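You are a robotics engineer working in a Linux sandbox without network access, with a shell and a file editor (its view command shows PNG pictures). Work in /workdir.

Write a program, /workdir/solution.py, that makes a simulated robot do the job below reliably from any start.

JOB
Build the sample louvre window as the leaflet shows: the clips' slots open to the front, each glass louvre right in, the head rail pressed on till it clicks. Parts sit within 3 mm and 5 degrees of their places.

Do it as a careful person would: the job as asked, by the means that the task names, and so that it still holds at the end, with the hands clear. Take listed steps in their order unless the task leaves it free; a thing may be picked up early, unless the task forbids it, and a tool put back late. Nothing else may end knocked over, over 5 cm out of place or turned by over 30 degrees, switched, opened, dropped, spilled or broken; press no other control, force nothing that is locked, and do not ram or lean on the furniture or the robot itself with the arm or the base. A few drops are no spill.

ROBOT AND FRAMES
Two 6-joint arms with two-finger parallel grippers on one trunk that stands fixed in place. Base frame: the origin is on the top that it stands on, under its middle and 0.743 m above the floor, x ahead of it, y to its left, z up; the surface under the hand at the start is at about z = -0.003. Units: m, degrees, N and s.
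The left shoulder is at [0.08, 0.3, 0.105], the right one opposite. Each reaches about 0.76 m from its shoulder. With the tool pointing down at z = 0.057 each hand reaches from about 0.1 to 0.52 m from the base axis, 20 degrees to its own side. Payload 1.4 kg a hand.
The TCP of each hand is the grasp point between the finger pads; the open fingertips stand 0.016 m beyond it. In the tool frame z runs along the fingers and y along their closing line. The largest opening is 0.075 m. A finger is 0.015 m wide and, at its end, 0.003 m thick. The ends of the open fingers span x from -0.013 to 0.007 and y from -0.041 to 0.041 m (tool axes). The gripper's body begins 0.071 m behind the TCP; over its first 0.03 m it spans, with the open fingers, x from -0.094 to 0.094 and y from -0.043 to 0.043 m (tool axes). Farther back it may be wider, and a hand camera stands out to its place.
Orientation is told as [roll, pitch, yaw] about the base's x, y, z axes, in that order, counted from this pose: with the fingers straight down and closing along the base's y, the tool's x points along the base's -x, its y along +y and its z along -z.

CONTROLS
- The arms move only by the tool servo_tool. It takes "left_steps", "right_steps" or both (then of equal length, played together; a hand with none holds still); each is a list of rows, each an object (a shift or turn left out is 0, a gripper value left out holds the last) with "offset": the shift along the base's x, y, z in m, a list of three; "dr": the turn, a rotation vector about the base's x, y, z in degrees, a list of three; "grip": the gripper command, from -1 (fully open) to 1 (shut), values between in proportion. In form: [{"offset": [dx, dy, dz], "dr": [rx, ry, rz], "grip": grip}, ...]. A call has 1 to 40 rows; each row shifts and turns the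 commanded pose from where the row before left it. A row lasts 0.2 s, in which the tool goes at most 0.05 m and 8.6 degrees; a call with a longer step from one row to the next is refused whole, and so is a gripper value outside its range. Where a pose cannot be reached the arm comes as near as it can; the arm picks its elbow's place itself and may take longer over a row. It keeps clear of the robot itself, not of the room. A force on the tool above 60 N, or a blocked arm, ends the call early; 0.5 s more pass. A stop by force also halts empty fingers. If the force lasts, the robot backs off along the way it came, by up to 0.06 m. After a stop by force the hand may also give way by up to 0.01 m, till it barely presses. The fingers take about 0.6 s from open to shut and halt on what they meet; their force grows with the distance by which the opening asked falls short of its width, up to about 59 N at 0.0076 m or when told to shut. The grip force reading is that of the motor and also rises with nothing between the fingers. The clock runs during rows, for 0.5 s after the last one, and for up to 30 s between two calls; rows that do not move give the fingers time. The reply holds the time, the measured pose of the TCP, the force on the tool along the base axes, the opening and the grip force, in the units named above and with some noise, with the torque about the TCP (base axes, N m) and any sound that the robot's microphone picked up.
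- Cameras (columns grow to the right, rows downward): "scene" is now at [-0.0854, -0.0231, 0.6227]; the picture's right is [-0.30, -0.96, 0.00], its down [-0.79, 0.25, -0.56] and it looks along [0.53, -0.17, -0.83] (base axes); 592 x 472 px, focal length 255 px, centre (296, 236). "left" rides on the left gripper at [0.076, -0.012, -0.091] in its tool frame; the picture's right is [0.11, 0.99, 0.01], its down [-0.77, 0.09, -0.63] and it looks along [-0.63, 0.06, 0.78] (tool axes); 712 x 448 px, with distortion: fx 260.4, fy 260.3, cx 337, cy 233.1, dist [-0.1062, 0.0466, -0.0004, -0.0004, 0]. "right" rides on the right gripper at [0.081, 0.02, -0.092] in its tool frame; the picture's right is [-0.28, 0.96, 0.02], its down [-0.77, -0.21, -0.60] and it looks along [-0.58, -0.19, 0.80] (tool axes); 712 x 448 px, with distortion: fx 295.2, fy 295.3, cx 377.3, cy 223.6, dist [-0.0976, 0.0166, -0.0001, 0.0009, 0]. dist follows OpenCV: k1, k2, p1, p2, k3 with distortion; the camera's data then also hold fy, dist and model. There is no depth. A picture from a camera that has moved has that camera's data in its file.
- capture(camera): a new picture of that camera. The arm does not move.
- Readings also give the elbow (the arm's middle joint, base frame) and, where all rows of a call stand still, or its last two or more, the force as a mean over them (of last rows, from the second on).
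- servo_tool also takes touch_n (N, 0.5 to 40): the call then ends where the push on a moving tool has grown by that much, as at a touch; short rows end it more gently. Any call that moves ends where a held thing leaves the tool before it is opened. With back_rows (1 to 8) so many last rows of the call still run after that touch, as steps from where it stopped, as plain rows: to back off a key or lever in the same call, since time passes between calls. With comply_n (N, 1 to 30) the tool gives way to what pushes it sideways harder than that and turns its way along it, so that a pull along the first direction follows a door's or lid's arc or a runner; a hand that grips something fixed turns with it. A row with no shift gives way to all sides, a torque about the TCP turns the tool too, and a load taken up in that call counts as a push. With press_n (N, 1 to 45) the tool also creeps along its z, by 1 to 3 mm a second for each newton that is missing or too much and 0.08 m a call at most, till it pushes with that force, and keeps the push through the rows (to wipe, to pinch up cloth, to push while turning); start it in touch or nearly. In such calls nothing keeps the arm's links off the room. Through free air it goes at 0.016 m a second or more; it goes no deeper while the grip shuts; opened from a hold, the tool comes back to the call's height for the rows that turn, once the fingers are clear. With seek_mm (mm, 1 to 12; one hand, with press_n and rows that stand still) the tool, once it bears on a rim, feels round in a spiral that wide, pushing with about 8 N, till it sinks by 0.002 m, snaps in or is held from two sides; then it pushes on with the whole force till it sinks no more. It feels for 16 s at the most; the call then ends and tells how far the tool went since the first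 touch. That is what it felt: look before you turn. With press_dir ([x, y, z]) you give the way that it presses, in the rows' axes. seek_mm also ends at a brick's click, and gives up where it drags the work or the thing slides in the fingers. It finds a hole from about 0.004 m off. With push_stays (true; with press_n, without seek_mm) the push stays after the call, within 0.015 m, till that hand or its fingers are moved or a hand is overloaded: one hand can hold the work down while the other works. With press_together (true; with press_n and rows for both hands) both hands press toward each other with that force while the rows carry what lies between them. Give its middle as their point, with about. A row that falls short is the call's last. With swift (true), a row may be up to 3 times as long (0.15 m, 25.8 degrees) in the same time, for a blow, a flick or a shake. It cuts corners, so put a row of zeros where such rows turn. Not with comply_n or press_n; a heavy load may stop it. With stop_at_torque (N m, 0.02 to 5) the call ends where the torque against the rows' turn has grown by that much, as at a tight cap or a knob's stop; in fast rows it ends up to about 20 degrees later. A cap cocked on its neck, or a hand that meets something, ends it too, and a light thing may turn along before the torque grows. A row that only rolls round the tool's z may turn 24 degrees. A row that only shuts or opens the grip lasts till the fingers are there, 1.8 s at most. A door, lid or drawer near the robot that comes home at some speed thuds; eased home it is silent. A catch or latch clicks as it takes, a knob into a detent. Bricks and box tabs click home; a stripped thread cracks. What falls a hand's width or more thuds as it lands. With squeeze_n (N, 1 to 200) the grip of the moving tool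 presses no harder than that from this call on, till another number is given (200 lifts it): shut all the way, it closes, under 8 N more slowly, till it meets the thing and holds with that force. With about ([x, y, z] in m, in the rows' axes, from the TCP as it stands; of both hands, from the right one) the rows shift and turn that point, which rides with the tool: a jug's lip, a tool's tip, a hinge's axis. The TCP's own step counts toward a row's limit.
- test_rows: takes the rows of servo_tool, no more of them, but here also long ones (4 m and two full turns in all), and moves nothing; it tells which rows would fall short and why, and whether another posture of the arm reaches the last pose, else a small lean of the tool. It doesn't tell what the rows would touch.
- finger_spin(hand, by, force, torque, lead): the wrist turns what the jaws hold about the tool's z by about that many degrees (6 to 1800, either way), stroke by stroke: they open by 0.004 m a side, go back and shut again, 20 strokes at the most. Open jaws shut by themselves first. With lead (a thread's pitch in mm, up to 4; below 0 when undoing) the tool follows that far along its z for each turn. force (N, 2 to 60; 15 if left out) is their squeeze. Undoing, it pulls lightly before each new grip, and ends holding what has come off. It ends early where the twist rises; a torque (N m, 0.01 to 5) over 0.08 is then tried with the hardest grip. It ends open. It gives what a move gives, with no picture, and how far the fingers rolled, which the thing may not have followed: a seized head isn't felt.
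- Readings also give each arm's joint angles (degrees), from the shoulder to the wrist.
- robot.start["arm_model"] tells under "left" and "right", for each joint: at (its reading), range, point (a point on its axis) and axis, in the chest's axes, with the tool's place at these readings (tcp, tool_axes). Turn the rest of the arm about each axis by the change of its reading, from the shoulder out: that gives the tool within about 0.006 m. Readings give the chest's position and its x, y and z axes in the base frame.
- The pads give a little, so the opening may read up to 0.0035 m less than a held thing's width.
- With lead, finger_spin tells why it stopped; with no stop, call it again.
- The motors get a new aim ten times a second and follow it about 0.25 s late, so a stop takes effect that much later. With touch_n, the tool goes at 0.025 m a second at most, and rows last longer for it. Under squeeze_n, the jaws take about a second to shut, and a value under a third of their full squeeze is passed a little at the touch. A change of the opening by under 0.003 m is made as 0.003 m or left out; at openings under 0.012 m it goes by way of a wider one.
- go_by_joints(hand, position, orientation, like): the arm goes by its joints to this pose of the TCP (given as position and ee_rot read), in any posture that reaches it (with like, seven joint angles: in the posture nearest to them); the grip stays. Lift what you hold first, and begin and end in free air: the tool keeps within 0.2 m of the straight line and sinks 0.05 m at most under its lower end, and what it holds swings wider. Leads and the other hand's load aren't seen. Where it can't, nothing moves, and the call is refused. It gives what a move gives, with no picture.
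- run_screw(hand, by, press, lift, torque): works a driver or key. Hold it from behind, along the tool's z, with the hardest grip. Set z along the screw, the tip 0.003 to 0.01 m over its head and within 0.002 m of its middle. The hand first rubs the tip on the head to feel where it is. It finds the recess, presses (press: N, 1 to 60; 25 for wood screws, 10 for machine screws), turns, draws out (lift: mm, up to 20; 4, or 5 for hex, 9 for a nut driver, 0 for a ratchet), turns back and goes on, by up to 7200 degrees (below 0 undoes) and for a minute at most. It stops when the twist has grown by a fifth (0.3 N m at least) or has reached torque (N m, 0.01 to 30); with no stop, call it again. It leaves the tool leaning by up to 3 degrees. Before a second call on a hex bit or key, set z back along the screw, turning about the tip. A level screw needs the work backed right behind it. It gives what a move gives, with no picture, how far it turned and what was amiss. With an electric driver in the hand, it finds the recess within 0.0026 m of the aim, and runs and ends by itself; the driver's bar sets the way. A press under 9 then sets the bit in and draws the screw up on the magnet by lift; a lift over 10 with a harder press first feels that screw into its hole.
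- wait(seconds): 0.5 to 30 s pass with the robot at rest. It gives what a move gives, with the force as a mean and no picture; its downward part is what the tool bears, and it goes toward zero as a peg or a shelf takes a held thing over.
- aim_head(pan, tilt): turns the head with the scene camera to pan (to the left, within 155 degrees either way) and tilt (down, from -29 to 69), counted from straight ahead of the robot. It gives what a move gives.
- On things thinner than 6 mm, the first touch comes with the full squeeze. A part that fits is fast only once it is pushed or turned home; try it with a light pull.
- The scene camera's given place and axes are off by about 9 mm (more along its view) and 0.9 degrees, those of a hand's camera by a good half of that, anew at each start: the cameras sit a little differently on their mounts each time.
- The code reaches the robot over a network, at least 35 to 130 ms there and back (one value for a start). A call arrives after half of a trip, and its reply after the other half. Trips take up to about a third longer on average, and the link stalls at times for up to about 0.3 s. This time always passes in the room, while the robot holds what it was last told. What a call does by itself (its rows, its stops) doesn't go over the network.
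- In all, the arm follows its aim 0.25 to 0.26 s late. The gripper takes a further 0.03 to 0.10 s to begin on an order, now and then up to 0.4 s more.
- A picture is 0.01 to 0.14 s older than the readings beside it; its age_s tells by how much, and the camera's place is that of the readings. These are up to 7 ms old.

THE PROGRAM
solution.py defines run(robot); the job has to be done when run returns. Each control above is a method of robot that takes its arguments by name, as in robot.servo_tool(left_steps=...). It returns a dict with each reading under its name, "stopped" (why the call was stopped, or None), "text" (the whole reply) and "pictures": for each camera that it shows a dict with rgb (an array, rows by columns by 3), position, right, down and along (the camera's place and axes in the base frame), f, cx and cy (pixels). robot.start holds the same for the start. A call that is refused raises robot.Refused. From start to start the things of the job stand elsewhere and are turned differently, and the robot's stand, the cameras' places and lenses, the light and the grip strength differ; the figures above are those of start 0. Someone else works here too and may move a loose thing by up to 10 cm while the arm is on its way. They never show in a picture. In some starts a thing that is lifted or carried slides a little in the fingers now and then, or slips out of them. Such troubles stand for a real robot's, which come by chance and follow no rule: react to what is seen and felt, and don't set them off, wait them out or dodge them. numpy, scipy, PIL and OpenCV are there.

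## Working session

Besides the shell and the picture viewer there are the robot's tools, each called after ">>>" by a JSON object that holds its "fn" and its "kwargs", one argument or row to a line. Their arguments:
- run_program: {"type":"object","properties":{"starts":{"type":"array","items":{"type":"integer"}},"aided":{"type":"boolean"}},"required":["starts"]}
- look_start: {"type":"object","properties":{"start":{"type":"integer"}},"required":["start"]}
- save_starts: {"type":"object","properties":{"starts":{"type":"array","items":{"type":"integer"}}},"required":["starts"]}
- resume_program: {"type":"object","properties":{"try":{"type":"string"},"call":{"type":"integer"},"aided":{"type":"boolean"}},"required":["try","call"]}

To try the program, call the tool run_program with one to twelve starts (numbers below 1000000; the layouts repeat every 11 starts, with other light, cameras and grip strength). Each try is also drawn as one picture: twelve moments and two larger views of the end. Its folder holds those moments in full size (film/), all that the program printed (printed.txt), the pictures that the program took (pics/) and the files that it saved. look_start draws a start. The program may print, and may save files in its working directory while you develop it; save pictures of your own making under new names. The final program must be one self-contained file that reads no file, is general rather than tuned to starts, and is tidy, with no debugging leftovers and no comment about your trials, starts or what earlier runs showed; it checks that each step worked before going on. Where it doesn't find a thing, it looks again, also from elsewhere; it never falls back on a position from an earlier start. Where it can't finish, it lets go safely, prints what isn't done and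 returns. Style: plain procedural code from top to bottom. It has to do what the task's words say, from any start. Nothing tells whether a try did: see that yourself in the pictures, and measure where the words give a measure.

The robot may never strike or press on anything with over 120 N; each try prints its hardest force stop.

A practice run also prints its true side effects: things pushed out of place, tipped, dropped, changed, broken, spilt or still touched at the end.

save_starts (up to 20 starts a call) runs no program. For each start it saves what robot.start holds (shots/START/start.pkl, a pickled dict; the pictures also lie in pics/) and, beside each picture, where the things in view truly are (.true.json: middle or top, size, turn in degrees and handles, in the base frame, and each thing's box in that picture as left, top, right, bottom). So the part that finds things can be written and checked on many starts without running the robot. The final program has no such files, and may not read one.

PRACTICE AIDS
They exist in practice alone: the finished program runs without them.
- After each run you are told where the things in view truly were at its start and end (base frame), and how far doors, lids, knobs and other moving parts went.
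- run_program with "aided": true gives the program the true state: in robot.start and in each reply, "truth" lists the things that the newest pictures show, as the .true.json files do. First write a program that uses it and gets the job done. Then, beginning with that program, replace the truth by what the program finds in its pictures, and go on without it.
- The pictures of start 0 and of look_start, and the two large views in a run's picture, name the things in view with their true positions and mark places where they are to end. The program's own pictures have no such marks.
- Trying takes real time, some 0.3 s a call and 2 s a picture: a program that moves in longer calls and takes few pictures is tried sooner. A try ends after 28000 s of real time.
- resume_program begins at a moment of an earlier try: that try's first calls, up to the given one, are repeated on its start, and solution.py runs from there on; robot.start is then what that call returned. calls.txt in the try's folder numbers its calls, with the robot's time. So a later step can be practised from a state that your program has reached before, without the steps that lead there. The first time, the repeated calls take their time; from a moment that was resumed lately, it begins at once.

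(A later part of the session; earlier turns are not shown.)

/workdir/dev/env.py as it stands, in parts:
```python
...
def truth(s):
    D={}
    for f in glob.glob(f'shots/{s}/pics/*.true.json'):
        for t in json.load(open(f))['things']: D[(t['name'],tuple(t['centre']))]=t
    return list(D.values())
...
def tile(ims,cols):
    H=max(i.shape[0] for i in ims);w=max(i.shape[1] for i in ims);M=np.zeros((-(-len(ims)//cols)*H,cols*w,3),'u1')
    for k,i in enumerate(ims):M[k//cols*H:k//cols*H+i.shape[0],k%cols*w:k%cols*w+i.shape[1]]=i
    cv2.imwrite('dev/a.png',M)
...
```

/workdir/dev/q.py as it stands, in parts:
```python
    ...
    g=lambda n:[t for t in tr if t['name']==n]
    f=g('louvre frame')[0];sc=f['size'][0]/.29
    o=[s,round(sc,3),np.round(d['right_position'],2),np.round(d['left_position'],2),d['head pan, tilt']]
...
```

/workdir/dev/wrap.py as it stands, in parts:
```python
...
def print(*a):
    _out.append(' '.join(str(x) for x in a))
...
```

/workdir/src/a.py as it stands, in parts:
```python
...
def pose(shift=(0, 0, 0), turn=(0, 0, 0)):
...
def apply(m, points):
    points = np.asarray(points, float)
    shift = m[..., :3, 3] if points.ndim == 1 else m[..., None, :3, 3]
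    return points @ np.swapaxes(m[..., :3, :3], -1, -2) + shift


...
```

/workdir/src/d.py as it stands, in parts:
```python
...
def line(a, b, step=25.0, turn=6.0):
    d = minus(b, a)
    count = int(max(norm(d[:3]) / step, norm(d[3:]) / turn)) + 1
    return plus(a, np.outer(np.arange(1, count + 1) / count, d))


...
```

```bash
cd /workdir && cat src/e.py src/f.py
```

```text
# ------------------------------------------------------------------ finding the things


class Trouble(Exception):
    """A step that can't be done."""


def of_kind(*kinds):
    return [t for t in W.things if any(t.kind is kind for kind in kinds)]


def middle(thing):
    return apply(place(thing), thing.kind.middle * size(thing))


def raise_arms():
    for arm in W.arms:
        x, y, _ = tool(arm)[:3, 3] - arm.shoulder
        glide(arm, *[aloft(arm, np.degrees(np.arctan2(y, x)), np.hypot(x, y), height, tilt)
                     for height, tilt in ((160, 8), (240, 28), (360, 52))])
        rest(arm)


def tones(shot, thing, points):
    """The picture's logarithmic colours at points of a thing, and which of them are in view."""
    m, lens = relative(shot, thing, W.x), camera(shot)
    at = pixels(shot, apply(m, points))
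    seen = (in_picture(shot, at) & ~behind_boxes(thing.kind.boxes[:2], points, inv(m)[:3, 3])
            & ~covered(apply(place(thing), points * size()), lens[:3, 3], thing))
    tone = cv2.remap(shot.tone, np.float32([at]), None, cv2.INTER_LINEAR, borderMode=cv2.BORDER_REPLICATE)
    return 2 * np.log(tone[0]), seen


def read_letter(shot, clip):
    """The kind of a clip by the letter on its top, or None if that can't be read."""
    points, fits = grid(np.arange(3.5, 14, 0.5), np.arange(-6, 6.6, 0.5), 20), []
    tone, seen = tones(shot, clip, points)
    level = np.c_[points[:, :2], np.ones(len(points))]
    ink = level @ np.linalg.lstsq(level, tone[:, 1], rcond=None)[0] - tone[:, 1]
    blur = 0.4 + 0.5 * norm(camera(shot)[:3, 3] - middle(clip)) / shot.lens[0, 0]
    for kind in (LEFT_CLIP, RIGHT_CLIP):
        stroke = np.linspace(kind.letter[:-1], kind.letter[1:], 15).reshape(-1, 2)
        fits.append(max(
            np.corrcoef(ink, np.exp(-(cdist(points[:, :2] + d, stroke).min(1) / blur) ** 2 / 2))[0, 1]
            for d in grid((-0.7, 0, 0.7), (-0.7, 0, 0.7))) if seen.all() and ink.std() > 0.02 else 0)
    note("letter", np.round(fits, 2))  # dev
    if max(fits) > 0.72 and abs(fits[0] - fits[1]) > 0.17:
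        return (LEFT_CLIP, RIGHT_CLIP)[np.argmax(fits)]
    return None


def nose_evidence(shot):
    """Above zero if the sill's nose is on the side where the estimate has it."""
    evidence = 0
    for side in (-1, 1):
        rows = [tones(shot, W.frame, grid(range(-90, 91, 6), side * y, z))
                for y, z in ((28, 19), (38, 16), (10, 32))]
        seen = np.all([row[1] for row in rows], 0)
        if seen.sum() > 8:
            nose, base, sill = (np.median(row[0][seen] @ (1, -1, 0)) for row in rows)
            evidence -= side * (np.clip((nose - base) / max(sill - base, 0.1), 0, 1) - 0.5)
    note("nose", round(evidence, 2))  # dev
    return evidence


def adopt(shot, kind, at, sigmas):
    """Adds a thing that was found, if its edges bear it out."""
    thing = new_thing(kind, None, at, sigmas)
    if observe(shot, thing) and (kind is not CLIP or read_letter(shot, thing)):
        return thing
    W.things.pop()
    W.x, W.cov = W.x[:-6], W.cov[:-6, :-6]
    return None


def find_big_things():
    """Finds the frame, the louvres' stand and the rail from the head; returns hints of clips."""
    for pan, tilt in ((-15, 55), (0, 45), (-30, 45), (15, 60)):
        W.robot.aim_head(pan=pan, tilt=tilt)
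        shot = take(None)
        for kind in (FRAME, FULL_STAND, RAIL):
            for rate, at in [] if of_kind(kind) else find(shot, kind):
                if rate > 0.25 and adopt(shot, kind, at, loose(12, 3)):
                    break
        if len(W.things) == 3:
            W.frame, W.stand, W.rail = (of_kind(kind)[0] for kind in (FRAME, FULL_STAND, RAIL))
            return shot
    raise Trouble("the frame, the louvres and the head rail were not all found")


def find_leaflet(shot, least):
    found = [(rate, scale, at) for scale in (0.92, 0.96, 1, 1.04, 1.08)
             for rate, at in find(shot, LEAFLET, LEAN, scale, 1) if rate > least]
    if found:
        _, scale, at = max(found, key=lambda f: f[0])
        note("leaflet", round(_, 2), scale, at[:2, 3])  # dev
        leaflet = new_thing(LEAFLET, None, at, loose(15, 2))
        leaflet.size = unknowns([0.03])[0]
        W.x[leaflet.size] = np.log(scale)
        observe(shot, leaflet)


def study(shot):
    """Checks the known things in a picture of the survey and adds the clips that are new in it."""
    if shot is None or observe(shot, W.frame) is False:
        return
    for thing in W.things:
        if thing is not W.frame and thing.kind is not LEAFLET:
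            observe(shot, thing)
    W.front += nose_evidence(shot)
    if len(of_kind(LEFT_CLIP, RIGHT_CLIP)) < 8:
        for rate, at in find(shot, CLIP, most=5):
            close = norm(at[:3, 3] - camera(shot)[:3, 3]) < 1.3 * shot.lens[0, 0]
            if rate > 0.3 and close and room(at[None, :3, 3], np.zeros(1))[0] > 10:
                clip = adopt(shot, CLIP, at, loose(4, 4))
                if clip:
                    clip.kind = read_letter(shot, clip)


def survey():
    """Finds all things and, by seeing them from many sides, the errors of both arms."""
    raise_arms()
    shot = find_big_things()
    find_leaflet(shot, 0.42)
    hints = [at[:3, 3] for rate, at in find(shot, CLIP, most=12)]
    W.front = 0
    for _ in range(3):
        study(look(W.right, middle(W.frame), 380, cone=50, thing=W.frame, whim=3000))
    for i, (x, y, dx) in enumerate(grid((430, 300, 600), (-520, -400), (0.5, 0.1))):
        shot = None if of_kind(LEAFLET) else look(W.right, (x, y, 100), 520, (dx, 1, 0.8), 25)
        if shot:
            study(shot)
            find_leaflet(shot, 0.45 - 0.015 * i)
    rest(W.right)
    W.unseen = 50
    for _ in range(5):
        study(look(W.left, middle(W.frame), 320, cone=65, thing=W.frame, whim=3000))
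    for distance in (260, 200):
        study(look(W.left, middle(W.stand), distance, thing=W.stand, whim=300))
    rest(W.left)
    for _ in range(3):
        study(look(W.right, middle(W.frame), 300, cone=60, thing=W.frame, whim=3000))
    study(look(W.right, middle(W.rail), 280, thing=W.rail))
    for spot in hints[:9] + list(grid((600, 450, 150, 300, 750), (-300, -100, -450, 80), 20)):
        clips = of_kind(LEFT_CLIP, RIGHT_CLIP)
        if len(clips) < 8 and room(spot[None], np.zeros(1))[0] > 10:
            study(look(W.right, spot, 220, whim=30))
    if W.front < 0:
        W.frame.pose = W.frame.pose @ spin(Z, 180)
    W.stand.kind, W.unseen = STAND, -50
    for y in STAND_SLOTS:
        new_thing(LOUVRE, W.stand, place(W.stand) @ pose(np.array([0, y, 43]) * size()), (1, 0.7, 0.3, 1, 0.2, 0.3))
    feet = [apply(place(t), t.kind.corners * size(t) * (0.6 if t is W.rail else 1))[:, :2]
            for t in of_kind(FRAME, STAND, RAIL, LEFT_CLIP, RIGHT_CLIP, LEAFLET)]
    W.top = cv2.convexHull(np.float32(np.vstack(feet + [grid(0, (-380, 350))])))
    rest(W.right)


# ------------------------------------------------------------------ picking and placing


def width_across(thing, grip):
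    """Width of a thing between the fingers."""
    body = grid(*thing.kind.hull[-1].reshape(3, 2))
    return np.ptp(body @ grip[:3, 1]) * size()


def opening_for(thing, grip):
    return min(75, width_across(thing, grip) + 22)


def scaled(m):
    m = np.array(m)
    m[..., :3, 3] *= size()
    return m


def before(arm, m, distance=45):
    """Where the tool stands before it goes in to grip; high up, the wrist has to lean outward."""
    m = pose(Z * distance / 2) @ m @ pose(-Z * distance * 0.7)
    for _ in range(distance // 15):
        q = solve(arm, m)
        lean = np.clip(q[..., 3:4] - 82, 0, 8) * -0.8
        m = plus(m, np.concatenate([0 * q[..., :3], apply(spin(Z, q[..., 0]), Y) * lean], -1))
    return m


def ease(arm, thing, at, grips):
    """Free space for each grip on a thing at that pose; below zero if it can't be had."""
    poses = at @ grips
    gap = np.full(len(poses), -1.0)
    i = np.flatnonzero(poses[:, 2, 2] < -0.4)
    for back in (0, 45):
        i = i[leeway(solve(arm, before(arm, poses[i], back))) > 3] if len(i) else i
    gap[i] = 20
    for back in (0, 22, 45):
        if len(i):
            free = clearance(arm, solve(arm, before(arm, poses[i], back)), opening_for(thing, grips[0]), [thing])
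            gap[i] = np.minimum(gap[i], free - 2)
            i = i[gap[i] > 0]
    return gap


def check(arm, *things, sigmas=None):
    """Takes a picture with that hand and says whether all these things are where they should be."""
    shot = take(arm)
    return all([observe(shot, t, SLIP if is_arm(t.on) else loose(4, 3) if sigmas is None else sigmas)
                for t in things])


SLIP = np.array([3, 0.5, 3, 1, 6, 1])


def holds(arm, thing):
    return abs(arm.width - width_across(thing, inv(thing.pose))) < 4


def pick(arm, thing, grip, lift=40):
    """Grips a thing and lifts it. False, with the hand empty, if the thing wasn't there."""
    opening = opening_for(thing, grip)
    send(arm, [], opening, still=0)
    if not travel(arm, solve(arm, before(arm, place(thing) @ grip))):
        return False
    if not check(arm, thing):
        search(thing)
        return False
    target = place(thing) @ grip
    glide(arm, before(arm, target, 22), target, step=12)
    settle(arm, target, 2.5, 2)
    send(arm, [], 0, still=0)
    put(thing, arm, plus(tool(arm), (minus(target, tool(arm)))) @ inv(grip), SLIP * (1, 3, 1, 1, 1, 1))
    thing.pose[1, 3] = inv(grip)[1, 3]
    note("picked", thing.kind.name, arm.width, minus(target, tool(arm)))  # dev
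    if holds(arm, thing) and lift:
        glide(arm, pose(Z * lift) @ target, step=12)
    if holds(arm, thing) and check(arm, thing):
        note("grip", minus(inv(tool(arm)) @ place(thing), inv(grip)))  # dev
        return True
    glide(arm, target, step=12)
    let_go(arm, thing, target @ inv(grip))
    return False


def carrying(arm, at):
    """The tool pose that brings what the hand holds to this pose."""
    return at @ inv(place(held(arm))) @ tool(arm)


def let_go(arm, thing, at):
    """Opens the hand on a thing that rests on the table, backs off and sees where it is."""
    send(arm, [], opening_for(thing, inv(thing.pose)), still=0)
    put(thing, None, at, loose(3, 3))
    glide(arm, before(arm, tool(arm), 22), before(arm, tool(arm)), step=15)
    if not check(arm, thing, sigmas=loose(8, 10)):
        search(thing)


def set_down(arm, at):
    thing = held(arm)
    if not travel(arm, solve(arm, pose(Z * 40) @ carrying(arm, at))):
        raise Trouble("no way to set down the " + thing.kind.name)
    check(arm, thing)
    glide(arm, pose(Z * 3) @ carrying(arm, at), step=12)
    settle(arm, carrying(arm, at), 1.5, 1)
    let_go(arm, thing, at)


def search(thing):
    raise Trouble("lost the " + thing.kind.name)


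def free_spots(thing, near, avoid=()):
    """Places on the table with room for a thing, the handiest first, clear of poses of the frame."""
    spots = grid(range(120, 600, 20), range(-560, 200, 20), 15)
    spots = spots[[cv2.pointPolygonTest(W.top, (x, y), True) > 30 for x, y, _ in spots]]
    gap = np.minimum(room(spots, np.zeros(len(spots)), [thing], 110), box_distance(PLATES, spots))
    for at in avoid:
        gap = np.minimum(gap, box_distance(FRAME.hull * size(), apply(inv(at), spots)) - 5)
    cost, chosen = norm(spots[:, :2] - near[:2], axis=1) / 8 - gap, []
    for i in np.argsort(cost):
        if gap[i] > 38 and all(norm(spots[i, :2] - c) > 60 for c in chosen):
            chosen.append(spots[i, :2])
    return chosen[:10]


def plan_move(thing, finals, avoid=()):
    """First step (arm, grip, new pose) of the regrips that lead to one of the right hand's final grips."""
    grips = scaled(thing.kind.grips)
    bias = np.tile(np.linspace(0, 14, len(grips)), 2) + np.repeat([6, 0], len(grips))

    def options(at):
        return np.concatenate([ease(arm, thing, at, grips) for arm in W.arms])

    now = options(place(thing))
    faces = thing.kind.faces[:1 if place(thing)[2, 2] > 0.9 else None]
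    for spot in free_spots(thing, (middle(thing) + (350, -300, 0)) / 2, avoid) if now.max() > 0 else ():
        poses = np.concatenate([resting(thing.kind, spot, np.arange(0, 360, 20), face) for face in faces])
        value = np.array([ease(W.right, thing, at, finals).max() for at in poses])
        if value.max() <= 0:
            continue
        twist = [abs(solve(W.right, at @ finals)[:, 5]).min() for at in poses]
        value, best = np.where(value > 0, value - np.divide(twist, 8), -np.inf), []
        table = np.array([options(at) for at in poses])
        table = np.where(table > 0, table / 2 - bias / 2 - 30, -np.inf)
        for _ in range(4):
            onward = table + value[:, None]
            value = np.maximum(value, (table + onward.max(0)).max(1))
        onward += np.where(now > 0, now - bias, -np.inf)
        if np.isfinite(onward.max()):
            i, j = np.unravel_index(onward.argmax(), onward.shape)
            return W.arms[j // len(grips)], grips[j % len(grips)], poses[i]
    return None


def shift(thing, finals, avoid=()):
    """Sets a thing down where it is better to take. False if no hand can do that."""
    move = plan_move(thing, finals, avoid)
    if move:
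        arm, grip, at = move
        note("shift", thing.kind.name, thing.number, arm.name, middle(thing), at[:2, 3], yaw_of(at))  # dev
        if pick(arm, thing, grip):
            set_down(arm, at)
        if arm is W.left:
            rest(arm)
    return bool(move)


def fetch(things, finals):
    """Gets one of the things into the right hand with one of the final grips."""
    for _ in range(10):
        gaps = np.array([ease(W.right, thing, place(thing), finals) for thing in things])
        if gaps.max() > 0:
            i, j = np.unravel_index(gaps.argmax(), gaps.shape)
            if pick(W.right, things[i], finals[j]):
                return things[i]
        elif not any(shift(thing, finals)
                     for thing in sorted(things, key=lambda t: norm(middle(t) - W.right.shoulder))):
            break
    raise Trouble("can't get hold of a " + things[0].kind.name)


# ------------------------------------------------------------------ the frame


def clip_grips(kind):
    """Across the clip's width, with the hand leaning toward the right shoulder once it is in the frame."""
    if kind is LEFT_CLIP:
        return scaled([spin(Z, 180, (15, 0, 9)) @ spin(Y, 180 - 42)])
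    return scaled([spin(Y, 180 - 28, (5, 0, 12))])


def frame_way():
    """Poses through which to slide the frame: in line with the right arm, its front to the left one."""
    start, ways = place(W.frame), []
    rim = np.r_[grid(range(-145, 146, 29), (-55, 0, 55), 10), grid((-125, 125), 0, (100, 200))] * size()
    small = of_kind(LEFT_CLIP, RIGHT_CLIP, RAIL)
    share = np.linspace(0, 1, 25)[:, None]
    for bearing, reach, dx, dy in grid(range(18, 39, 4), (330, 345, 360), (0, -40, 40), (0, 40, 80)):
        goal = resting(FRAME, apply(spin(Z, bearing, W.right.shoulder), X * reach)[:2], bearing + 180)
        way = pose(np.sin(share * np.pi) * (dx, dy, 0)) @ plus(start, share * minus(goal, start))
        points = apply(way, rim).reshape(-1, 3)
        gap = np.minimum(room(points, 0 * points[:, 0], small + [W.frame]), box_distance(PLATES, points)).min()
        front = room(apply(goal, rim), 0 * rim[:, 0], small + [W.frame], 130).min()
        swept = [t for t in small if box_distance(FRAME.hull * size(), apply(
            inv(way) @ place(t), t.kind.points[::10] * size()).reshape(-1, 3)).min() < 4]
        cost = 3 * max(0, 20 - gap) - front / 7 + 8 * len(swept) + abs(bearing - 29) / 2 + (abs(dx) + dy) / 20
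        ways.append((cost, way, swept))
    return min(ways, key=lambda w: w[0])[1:]


def turn_frame():
    """Clears the way and slides the frame, held by a jamb, to where both hands can work on it."""
    way, swept = frame_way()
    note("way", way[-1][:2, 3], yaw_of(way[0]), yaw_of(way[-1]), len(swept))  # dev
    for thing in swept:
        if thing is not W.rail:
            shift(thing, clip_grips(thing.kind), way)
    arm, frame = W.right, W.frame
    grips = scaled([spin(Y, 180 + tilt, (side * JAMB_X, 0, JAMB_TOP - 40)) @ spin(Z, flip)
                    for tilt in (0, -7, 7, -15, 15, -25, 25) for side in (-1, 1) for flip in (0, 180)])
    for _ in range(4):
        free = ease(arm, frame, place(frame), grips) > 0
        fine = [ok & (leeway(q) > 4) & (clearance(arm, q, 30, [frame]) > 8)
                for ok, q in zip(free, (solve(arm, way @ grip) for grip in grips))]
        reached = np.cumprod(fine, 1).sum(1)
        note("drag", reached)  # dev
        if reached.max() > 1 and pick(arm, frame, grips[reached.argmax()], lift=0):
            grip = inv(way[0]) @ tool(arm)
            glide(arm, *(way[1:reached.max()] @ grip), step=12)
            let_go(arm, frame, way[reached.max() - 1])
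            way = way[reached.max() - 1:]
            if len(way) == 1:
                return
    raise Trouble("the frame can't be turned toward the hands")
```

```bash
cd /workdir && ls dev runs && cat dev/wrap.py dev/env.py dev/fake.py dev/ed.py dev/mk.sh dev/t4.py
```

```text
dev:
a.png
b.png
base0.py
c.png
ed.py
env.py
fake.py
k1.py
k2.py
k3.py
lay.py
m1.pkl
m1.py
m2.py
m3.py
m4.py
m5.py
mk.sh
mont.py
ms.pkl
q.py
t1.py
t2.py
t3.py
t4.py
tops.pkl
v1.py
v2.py
v3.py
v4.py
v5.py
vis0.py
wrap.py

runs:
002_start1
003_start0
004_start0
004_start3
004_start9
005_start3
006_start8
007_start8
008_start0
009_start22
009_start23
009_start24
009_start25
009_start26
009_start27
009_start28
009_start29
009_start30
009_start31
009_start32
011_start22
011_start26
011_start29
011_start31
011_start32
012_start22
012_start32
013_start22
013_start32


# ---- dev wrapper
import sys as _sys, pickle as _pk, time as _tm, traceback as _tb
np.set_printoptions(precision=2,suppress=True,linewidth=170)
class _Log:
    def __init__(s,r):
        s.r=r;s.start=r.start;s.Refused=r.Refused;s.log=[('start',{},s.slim(r.start))]
    def slim(s,r):
        r=dict(r)
        if r.get('pictures'):r['pictures']={k:{a:b for a,b in v.items() if a!='rgb'} for k,v in r['pictures'].items()}
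        return r
    def __getattr__(s,n):
        def f(**k):
            r=getattr(s.r,n)(**k);s.log.append((n,k,s.slim(r)))
            x=[str(r[a])[:150] if a in('stopped','heard') else a for a in r if r[a] is not None and (a in('stopped','heard') or len(a)>24 and 'allow a turn' not in a)]
            if x:print('  !!',len(s.log)-1,x)
            return r
        return f
_run=run
_out=[]
def print(*a):
    _out.append(' '.join(str(x) for x in a))
def run(robot):
    if 'fake' in type(robot).__dict__:return _run(robot)
    L=_Log(robot);t=_tm.process_time();t1=_tm.time()
    try:_run(L)
    except Exception:print(_tb.format_exc())
    finally:
        print('cpu',round(_tm.process_time()-t),'real',round(_tm.time()-t1),'calls',len(L.log))
        open('out.txt','w').write('\n'.join(_out)+'\n');_pk.dump(L.log,open('log.pkl','wb'))
def trace(shot,t,f,su):
    print('   #%d %s %s%d m%.2f n%d s%.0f'%(len(W.robot.log)-1,shot.arm.name[0] if shot.arm else 's',t.kind.name[:7],t.number,f.match,f.count,su))
def note(*a):print('  @%d'%(len(W.robot.log)-1),*a)
_KINDS={k.name:k for k in(FRAME,CLIP,LEFT_CLIP,RIGHT_CLIP,LOUVRE,RAIL,STAND,FULL_STAND,LEAFLET)}
class _P(_pk.Pickler):
    def persistent_id(s,o):return 'robot' if o is W.robot else o.name if isinstance(o,SimpleNamespace) and hasattr(o,'boxes') else None
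def checkpoint(name):
    note('CHECKPOINT',name)
    with open(f'ck_{name}.pkl','wb') as f:_P(f).dump(vars(W))
def restore(robot,f):
    u=type('U',(_pk.Unpickler,),{'persistent_load':lambda s,n:robot if n=='robot' else _KINDS[n]})(open(f,'rb'));vars(W).update(u.load())
import json,time,sys
exec(open('dev/fake.py').read())
for _f in sorted(glob.glob('src/*.py')):exec(compile(open(_f).read(),_f,'exec'))
np.set_printoptions(precision=2,suppress=True,linewidth=170)
def trace(*a):pass
def truth(s):
    D={}
    for f in glob.glob(f'shots/{s}/pics/*.true.json'):
        for t in json.load(open(f))['things']: D[(t['name'],tuple(t['centre']))]=t
    return list(D.values())
def loadpic(f):
    c=json.load(open(f[:-4]+'.json'));c['rgb']=cv2.imread(f)[:,:,::-1].copy();return c
def draw(shot,z=1,things=None,gamma=.8):
    im=cv2.resize((np.clip((shot.tone[:,:,::-1]**2-8)/255,0,1)**gamma*255).astype('u1'),None,fx=z,fy=z,interpolation=cv2.INTER_CUBIC)
    for t in W.things if things is None else things:
        m=relative(shot,t,W.x)
        for u in outline(shot,m,t.kind,in_view(shot,t,m))[0]:cv2.circle(im,tuple(np.round((u+.5)*z-.5).astype(int).tolist()),0 if z<3 else 1,(0,255,255),-1)
    return im
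def tile(ims,cols):
    H=max(i.shape[0] for i in ims);w=max(i.shape[1] for i in ims);M=np.zeros((-(-len(ims)//cols)*H,cols*w,3),'u1')
    for k,i in enumerate(ims):M[k//cols*H:k//cols*H+i.shape[0],k%cols*w:k%cols*w+i.shape[1]]=i
    cv2.imwrite('dev/a.png',M)
def vs(at,tr,key,per):
    t=min([t for t in tr if key in t['name']],key=lambda t:norm(np.array(t['centre'][:2])*1e3-at[:2,3]))
    return round(norm(np.array(t['centre'][:2])*1e3-at[:2,3])),round((yaw_of(at)-t['yaw']-180*('right' in t['name'])+per/2)%per-per/2)
_w=open('dev/wrap.py').read();import pickle as _pk;exec(_w[_w.index('def note'):])
def checkpoint(n):pass
def loosen():
    "replay that only follows the log's pictures"
    def skip(until):
        R=W.robot
        while len(R.log)<len(R.all) and R.all[len(R.log)][0] not in until:
            r=R.all[len(R.log)][2];R.log.append(0)
            for each in W.arms:moved(each,read_tool(r,each.name));each.width=r[each.name+'_width']*1e3
        if len(R.log)>=len(R.all):raise End
    def look(arm,*a,**k):
        skip(['capture']);n=W.robot.all[len(W.robot.log)][1]['camera'];return take(getattr(W,n,None))
    globals().update(look=look,rest=lambda a:0,raise_arms=lambda:skip(['aim_head']))
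import pickle,numpy as np,cv2,glob
from scipy.spatial.transform import Rotation as Rot
class Dry:
    fake=1;Refused=KeyError
    def __init__(s,n): s.start=pickle.load(open(f'shots/{n}/start.pkl','rb'));s.r=dict(s.start)
    def servo_tool(s,**k):
        for h in('left','right'):
            for w in k.get(h+'_steps',[]):
                o,d=np.array(w.get('offset',[0,0,0.])),np.array(w.get('dr',[0,0,0.]));assert np.linalg.norm(o)<=.05 and np.linalg.norm(d)<=8.6
                s.r[h+'_position']=s.r[h+'_position']+o;s.r[h+'_ee_rot']=(Rot.from_rotvec(d,degrees=True)*Rot.from_euler('xyz',s.r[h+'_ee_rot'],degrees=True)).as_euler('xyz',degrees=True)
        return s.r
    def capture(s,**k): return s.start
    def aim_head(s,**k): return s.r
class End(BaseException):pass
class Replay:
    fake=1;Refused=KeyError
    def __init__(s,d,stop=None):
        s.d=glob.glob(f'runs/{d}')[0];s.all=pickle.load(open(s.d+'/log.pkl','rb'));s.log=s.all[:1];s.start=s.get(0);s.stop=stop or len(s.all)
    def get(s,i):
        r=dict(s.all[i][2])
        if r.get('pictures'):
            r['pictures']={k:dict(v,rgb=im[:,:,::-1].copy()) for k,v in r['pictures'].items() for im in [cv2.imread(sorted(glob.glob(f'{s.d}/pics/*_{k}.png'),key=lambda f:(len(f),f))[sum(k in (e[2].get('pictures') or ()) for e in s.all[:i])])] if im is not None}
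        return r
    def __getattr__(s,n):
        def f(**k):
            i=len(s.log)
            if i>=s.stop:raise End('end of log')
            if s.all[i][0]!=n or set(k)!=set(s.all[i][1]):raise End(f'diverged at {i}: {n} {list(k)} vs {s.all[i][0]} {list(s.all[i][1])}')
            s.log.append(s.all[i]);return s.get(i)
        return f
def sub(f,*prs):
    f='/workdir/'+(f if '/' in f else f'src/{f}.py');s=open(f).read()
    for a,b in zip(prs[::2],prs[1::2]):
        assert a in s,a
        s=s.replace(a,b)
    open(f,'w').write(s)
def fn(f,*codes):
    "replace top-level functions by name (or append)"
    import re
    f=f'/workdir/src/{f}.py';s=open(f).read()
    for c in codes:
        c=c.strip('\n')+'\n';ns=[n for n in re.findall(r'^def (\w+)',c,re.M) if re.search(rf'^def {n}\(',s,re.M)]
        pat=lambda n:rf'^def {n}\(.*\n(?:(?:[ ].*)?\n)*?(?=\n*(?:^\S|\Z))'
        for n in ns[1:]:s=re.sub('\n\n'+pat(n),'',s,count=1,flags=re.M)
        s=re.sub(pat(ns[0]),lambda m:c,s,count=1,flags=re.M) if ns else s+'\n\n'+c
    open(f,'w').write(s)
cat src/*.py "$@" dev/wrap.py > solution.py

def run(robot):
    begin(robot);survey();checkpoint('survey')
    for t in W.things:note(t.kind.name,t.number,middle(t).round(),yaw_of(place(t)).round())
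    turn_frame();checkpoint('frame')
    fetch(of_kind(LEFT_CLIP),clip_grips(LEFT_CLIP));checkpoint('clip')
```

```bash
cd /workdir && ls runs/013_start22 runs/013_start22/film runs/013_start22/pics && tail -60 runs/013_start22/out.txt && tail -25 runs/013_start32/out.txt; cat dev/mont.py; cat dev/v5.py
```

```text
runs/013_start22:
calls.txt
ck_clip.pkl
ck_frame.pkl
ck_survey.pkl
film
film.png
log.pkl
out.txt
pics
printed.txt
solution.py

runs/013_start22/film:
00_0s.png
01_10s.png
02_20s.png
03_25s.png
04_39s.png
05_52s.png
06_72s.png
07_88s.png
08_109s.png
09_117s.png
10_145s.png
11_163s.png

runs/013_start22/pics:
000_left.json
000_left.png
000_right.json
000_right.png
000_scene.json
000_scene.png
008_scene.json
008_scene.png
013_left.json
013_left.png
016_left.json
016_left.png
019_left.json
019_left.png
022_left.json
022_left.png
025_left.json
025_left.png
027_left.json
027_left.png
030_left.json
030_left.png
034_right.json
034_right.png
036_right.json
036_right.png
039_right.json
039_right.png
042_right.json
042_right.png
044_right.json
044_right.png
049_right.json
049_right.png
053_right.json
053_right.png
058_right.json
058_right.png
062_right.json
062_right.png
066_right.json
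066_right.png
069_right.json
069_right.png
074_right.json
074_right.png
078_right.json
078_right.png
084_right.json
084_right.png
   #26 r right c122 m0.78 n123 s1
  @26 nose -0.65
   #28 r frame80 m0.66 n817 s2
   #28 r stand w86 m0.60 n223 s6
   #28 r head ra92 m0.80 n45 s0
   #28 r right c122 m0.81 n133 s1
  @28 nose -0.59
   #30 r head ra92 m0.73 n292 s5
  @30 nose 0
   #30 r clip128 m0.74 n167 s1
  @30 letter [0.88 0.65]
  @30 letter [0.88 0.65]
   #30 r clip134 m0.75 n37 s0
  @30 letter [0 0]
   #32 r frame80 m0.57 n392 s3
   #32 r right c122 m0.80 n180 s8
  @32 nose 0
   #32 r clip134 m0.79 n151 s3
  @32 letter [0.87 0.63]
  @32 letter [0.87 0.63]
   #32 r clip140 m0.81 n121 s2
  @32 letter [0.57 0.91]
  @32 letter [0.57 0.91]
  @33 CHECKPOINT survey
  @33 frame 80 [ 324. -161.   94.] -155.0
  @33 stand 86 [289.  92.  10.] 129.0
  @33 head rail 92 [ 608. -334.   10.] 111.0
  @33 right clip 98 [167. -46.  17.] 174.0
  @33 right clip 104 [ 72. -80.  17.] -56.0
  @33 left clip 110 [109.  97.  17.] -42.0
  @33 left clip 116 [ 123. -132.   17.] 131.0
  @33 right clip 122 [ 371. -325.   17.] -87.0
  @33 left clip 128 [ 522. -404.   17.] -76.0
  @33 left clip 134 [ 419. -507.   17.] 135.0
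  @33 right clip 140 [ 399. -429.   17.] 94.0
  @33 louvre 146 [331. 127.  39.] 129.0
  @33 louvre 152 [303. 104.  39.] 129.0
  @33 louvre 158 [275.  81.  39.] 129.0
  @33 louvre 164 [247.  57.  39.] 129.0
  @33 way [ 379.88 -170.76] -154.92628896673017 -158.0 0
  @33 drag [ 0  0  0 25  0  0  0  0  0  0  0 25  0  0  0  0  0 23  0 25  0  0  0  0  0 25  0 25]
   #36 r frame80 m0.62 n769 s4
  @38 picked frame 28.8 [ 0.59  0.51 -1.13  0.09  0.17 -0.13]
   #39 r frame80 m0.63 n512 s1
  @39 grip [ 0.46  0.94  0.48 -0.14 -0.07  0.29]
   #43 r frame80 m0.64 n701 s24
  @43 CHECKPOINT frame
  @43 shift left clip 116 right [ 123.47 -132.29   17.57] [ 240. -380.] 119.99999999999999
   #46 r left cl116 m0.82 n240 s0
  @48 picked left clip 41.8 [ 1.13  0.1  -1.17 -0.12  0.07  0.06]
   #50 r left cl116 m0.85 n258 s0
  @50 grip [-0.06  0.83  0.84  0.36 -0.15 -0.02]
   #52 r left cl116 m0.82 n254 s85
   #57 r left cl116 m0.82 n243 s1
   #60 r left cl116 m0.85 n244 s4
  @64 picked left clip 41.8 [ 0.83 -0.27  2.75 -0.13 -0.07 -0.16]
   #66 r left cl116 m0.74 n177 s2
  @66 grip [-3.76  0.49  0.55  0.59  3.15  0.74]
  @66 CHECKPOINT clip
cpu 36 real 171 calls 67
   #46 r left cl98 m0.75 n224 s1
  @46 grip [0.04 0.43 0.79 0.32 0.18 0.63]
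   #48 r left cl98 m0.70 n223 s0
   #53 r left cl98 m0.73 n190 s3
  @53 drag [0 0 0 0 1 0 0 0 0 0 0 0 3 4 0 0 0 0 0 0 4 4 0 0 0 0 0 0]
   #56 r frame80 m0.69 n471 s3
  @59 picked frame 30.700000000000003 [ 1.12  0.3   1.74 -0.1  -0.44  0.08]
   #60 r frame80 m0.75 n548 s1
  @60 grip [ 2.15  0.89 -2.32 -0.26  0.46 -0.24]
   #64 r frame80 m0.74 n453 s31
  @64 drag [0 0 0 0 0 0 0 0 0 0 0 0 0 1 0 0 0 0 0 0 1 1 0 0 0 0 0 0]
  @64 drag [0 0 0 0 0 0 0 0 0 0 0 0 0 1 0 0 0 0 0 0 1 1 0 0 0 0 0 0]
  @64 drag [0 0 0 0 0 0 0 0 0 0 0 0 0 1 0 0 0 0 0 0 1 1 0 0 0 0 0 0]
Traceback (most recent call last):
  File "solution.py", line 1223, in run
    try:_run(L)
        ~~~~^^^
  File "solution.py", line 1195, in run
    turn_frame();checkpoint('frame')
    ~~~~~~~~~~^^
  File "solution.py", line 1190, in turn_frame
    raise Trouble("the frame can't be turned toward the hands")
<run_path>.Trouble: the frame can't be turned toward the hands

cpu 33 real 154 calls 65
import sys,cv2,numpy as np
# usage: mont.py out cols scale rot180 files...
out,cols,sc,rot=sys.argv[1],int(sys.argv[2]),float(sys.argv[3]),int(sys.argv[4])
ims=[]
for f in sys.argv[5:]:
    i=cv2.imread(f)
    if rot and 'scene' not in f:i=i[::-1,::-1].copy()
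    i=cv2.resize(i,None,fx=sc,fy=sc,interpolation=cv2.INTER_CUBIC if sc>1 else cv2.INTER_AREA)
    cv2.putText(i,f.split('/')[-1][:-4],(3,12),0,.4,(0,255,255),1)
    ims.append(i)
H=max(i.shape[0] for i in ims);W=max(i.shape[1] for i in ims)
rows=-(-len(ims)//cols);M=np.zeros((rows*H,cols*W,3),np.uint8)
for k,i in enumerate(ims):M[k//cols*H:k//cols*H+i.shape[0],k%cols*W:k%cols*W+i.shape[1]]=i
cv2.imwrite(out,M)
exec(open('dev/env.py').read());loosen()
def note(*a):pass
ims=[]
for d,s in(('012',22),('012',32),('011',26)):
    begin(Replay(f'{d}_start{s}'));tr=truth(s);raise_arms();find_big_things();W.front=0;o=[s]
    t=[t for t in tr if t['name']=='leaflet'][0];k=t['size'][0]/.421;p=apply(pose([*np.array(t['centre'][:2])*1e3,0],[0,0,t['yaw']]),(0,-95.5*k,0))
    for i in range(6):
        sh=look(0);observe(sh,W.frame);observe(sh,W.stand);observe(sh,W.rail)
        r=max([(a,k,b) for k in(.92,.96,1,1.04,1.08) for a,b in find(sh,LEAFLET,LEAN,k,1)],key=lambda r:r[0])
        T=np.array([*p[:2],t['yaw']])+np.random.normal(size=(500,3))*[8,8,1];l=likeness(sh,LEAFLET,LEAN,k,T,2.5);j=l.argmax()
        o+=[f"{r[0]:.2f}{vs(r[2]@inv(LEAN)@pose((0,96,0)),tr,'leaf',360)} true {l[j]:.2f} tint {tint(sh,LEAFLET,LEAN,k,T[[j]])[0]:.2f};"]
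        if s!=26:ims.append(cv2.resize(draw(sh),None,fx=.45,fy=.45,interpolation=cv2.INTER_AREA))
    print(*o)
tops=pickle.load(open('dev/tops.pkl','rb'))
for k in 'lr':
    a=np.mean([t[3][:,:,1]**2/np.median(t[3][20:70,20:76,1])**2 for t in tops if t[0]==k and t[1]<280 and t[3].min()>0],0)
    if k=='r':
        print('   ',' '.join(f'{y:4.1f}' for y in np.arange(-4.5,5.3,.75)))
        for x in np.arange(4.5,13,.75):print(x,' '.join(f'{(1-a[int((x+2)*4),int((y+12)*4)])*10:.0f}' for y in np.arange(-4.5,5.3,.75)))
tile(ims,4)
```

View /workdir/start0/pics/000_scene.png

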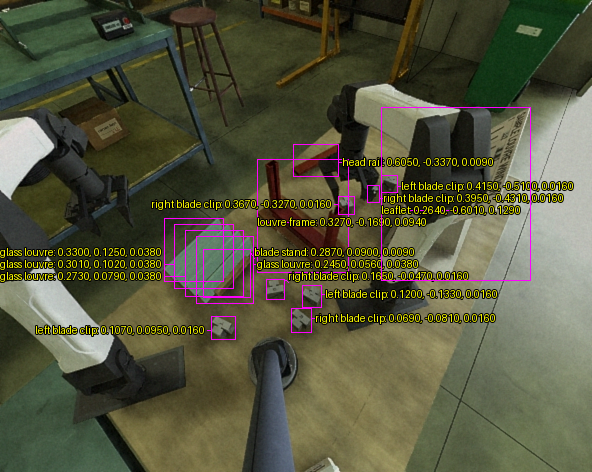

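```bash
cd /workdir && cat dev/lay.py; python -c "
exec(open('dev/env.py').read())
for s in list(range(0,20))+list(range(22,33)):
    t=[t for t in truth(s) if t['name']=='leaflet']
    print(s,s%11,[(x['centre'],x['yaw'],x['size']) for x in t])
" | sort -k2,2n -k1,1n
```

```text
import json,pickle,cv2,numpy as np,glob
ims=[]
for s in range(20):
    T={}
    for f in glob.glob(f'shots/{s}/pics/*.true.json'):
        for t in json.load(open(f))['things']:
            T[(t['name'],tuple(t['centre']))]=t
    print('start',s)
    if s<12:
      for k in sorted(T):
        t=T[k]; print('  ',t['name'],t['centre'],t['size'],t['yaw'],t['tilt'],t['foot_top_z'],{a:b for a,b in t.items() if a not in('name','centre','size','yaw','tilt','foot_top_z','box')})
    else:
      seen=set()
      for k in sorted(T):
        t=T[k]
        if t['name'] in seen: continue
        seen.add(t['name']); print('  ',t['name'],t['centre'],t['size'],t['yaw'],t['tilt'],t['foot_top_z'])
    d=pickle.load(open(f'shots/{s}/start.pkl','rb'))
    ims.append(d['pictures']['scene']['rgb'][:,:,::-1])
    print('  ',{c:(p['rgb'].shape,p['f']) for c,p in d['pictures'].items()})
ims=[cv2.resize(i,(592,472)) for i in ims]
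cv2.imwrite('dev/a.png',np.vstack([np.hstack(ims[i*3:i*3+3]) for i in range(2)]))
cv2.imwrite('dev/b.png',np.vstack([np.hstack(ims[6+i*3:6+i*3+3]) for i in range(2)]))
0 0 [([0.264, -0.601, 0.129], 128.0, [0.421, 0.193, 0.266])]
11 0 [([0.264, -0.601, 0.129], 128.0, [0.421, 0.193, 0.266])]
22 0 [([0.264, -0.601, 0.129], 128.0, [0.421, 0.193, 0.266])]
1 1 [([0.493, -0.552, 0.142], 141.0, [0.454, 0.208, 0.286])]
12 1 [([0.493, -0.552, 0.142], 141.0, [0.454, 0.208, 0.286])]
23 1 [([0.493, -0.552, 0.142], 141.0, [0.454, 0.208, 0.286])]
2 2 [([0.524, -0.554, 0.121], 150.0, [0.389, 0.178, 0.246])]
13 2 [([0.524, -0.554, 0.121], 150.0, [0.389, 0.178, 0.246])]
24 2 [([0.524, -0.554, 0.121], 150.0, [0.389, 0.178, 0.246])]
3 3 [([0.531, -0.508, 0.116], 156.0, [0.394, 0.181, 0.249])]
14 3 [([0.531, -0.508, 0.116], 156.0, [0.394, 0.181, 0.249])]
25 3 [([0.531, -0.508, 0.116], 156.0, [0.394, 0.181, 0.249])]
4 4 [([0.378, -0.553, 0.131], 125.0, [0.418, 0.192, 0.264])]
15 4 [([0.378, -0.553, 0.131], 125.0, [0.418, 0.192, 0.264])]
26 4 [([0.378, -0.553, 0.131], 125.0, [0.418, 0.192, 0.264])]
5 5 [([0.446, -0.549, 0.118], 143.0, [0.402, 0.185, 0.254])]
16 5 [([0.446, -0.549, 0.118], 143.0, [0.402, 0.185, 0.254])]
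27 5 [([0.446, -0.549, 0.118], 143.0, [0.402, 0.185, 0.254])]
6 6 [([0.378, -0.605, 0.124], 135.0, [0.413, 0.189, 0.261])]
17 6 [([0.378, -0.605, 0.124], 135.0, [0.413, 0.189, 0.261])]
28 6 [([0.378, -0.605, 0.124], 135.0, [0.413, 0.189, 0.261])]
7 7 [([0.415, -0.509, 0.128], 133.0, [0.406, 0.186, 0.257])]
18 7 [([0.415, -0.509, 0.128], 133.0, [0.406, 0.186, 0.257])]
29 7 [([0.415, -0.509, 0.128], 133.0, [0.406, 0.186, 0.257])]
8 8 [([0.449, -0.53, 0.122], 142.0, [0.397, 0.182, 0.251])]
19 8 [([0.449, -0.53, 0.122], 142.0, [0.397, 0.182, 0.251])]
30 8 [([0.449, -0.53, 0.122], 142.0, [0.397, 0.182, 0.251])]
9 9 [([0.453, -0.487, 0.123], 143.0, [0.409, 0.188, 0.258])]
31 9 [([0.453, -0.487, 0.123], 143.0, [0.409, 0.188, 0.258])]
10 10 [([0.568, -0.527, 0.127], 134.0, [0.417, 0.191, 0.263])]
32 10 [([0.568, -0.527, 0.127], 134.0, [0.417, 0.191, 0.263])]
```

```bash
cd /workdir && cat > dev/top.py <<'E'
exec(open('dev/env.py').read())
ims=[]
for s in range(11):
    im=np.full((400,480,3),255,'u1')
    P=lambda p:(int((400-p[1])*.4),int((900-p[0])*.4))
    for r in (200,400,600):cv2.circle(im,P((60,-300)),int(r*.4),(220,220,220));cv2.circle(im,P((60,300)),int(r*.4),(235,235,200))
    for c in((60,-300),(60,300),(0,0)):cv2.circle(im,P(c),18,(0,0,0))
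    for t in truth(s)+truth(s+22):
        q=apply(pose([*np.array(t['centre'][:2])*1e3,0],[0,0,t['yaw']]),np.array([(-1,-1,0),(1,-1,0),(1,1,0),(-1,1,0)])*np.array(t['size'])*500)
        col=(255,0,0) if 'left' in t['name'] else (0,140,0) if 'right' in t['name'] else (0,0,220) if 'frame' in t['name'] or 'rail' in t['name'] else (120,120,0)
        cv2.polylines(im,[np.array([P(p) for p in q])],True,col)
        if t['name'] in('leaflet','louvre frame'):cv2.line(im,P(q[0]),P(q[1]),col,3)
    cv2.putText(im,str(s),(5,20),0,.7,(0,0,0));ims.append(im)
tile(ims,4)
E
python dev/top.py
```

```text
(no output)
```

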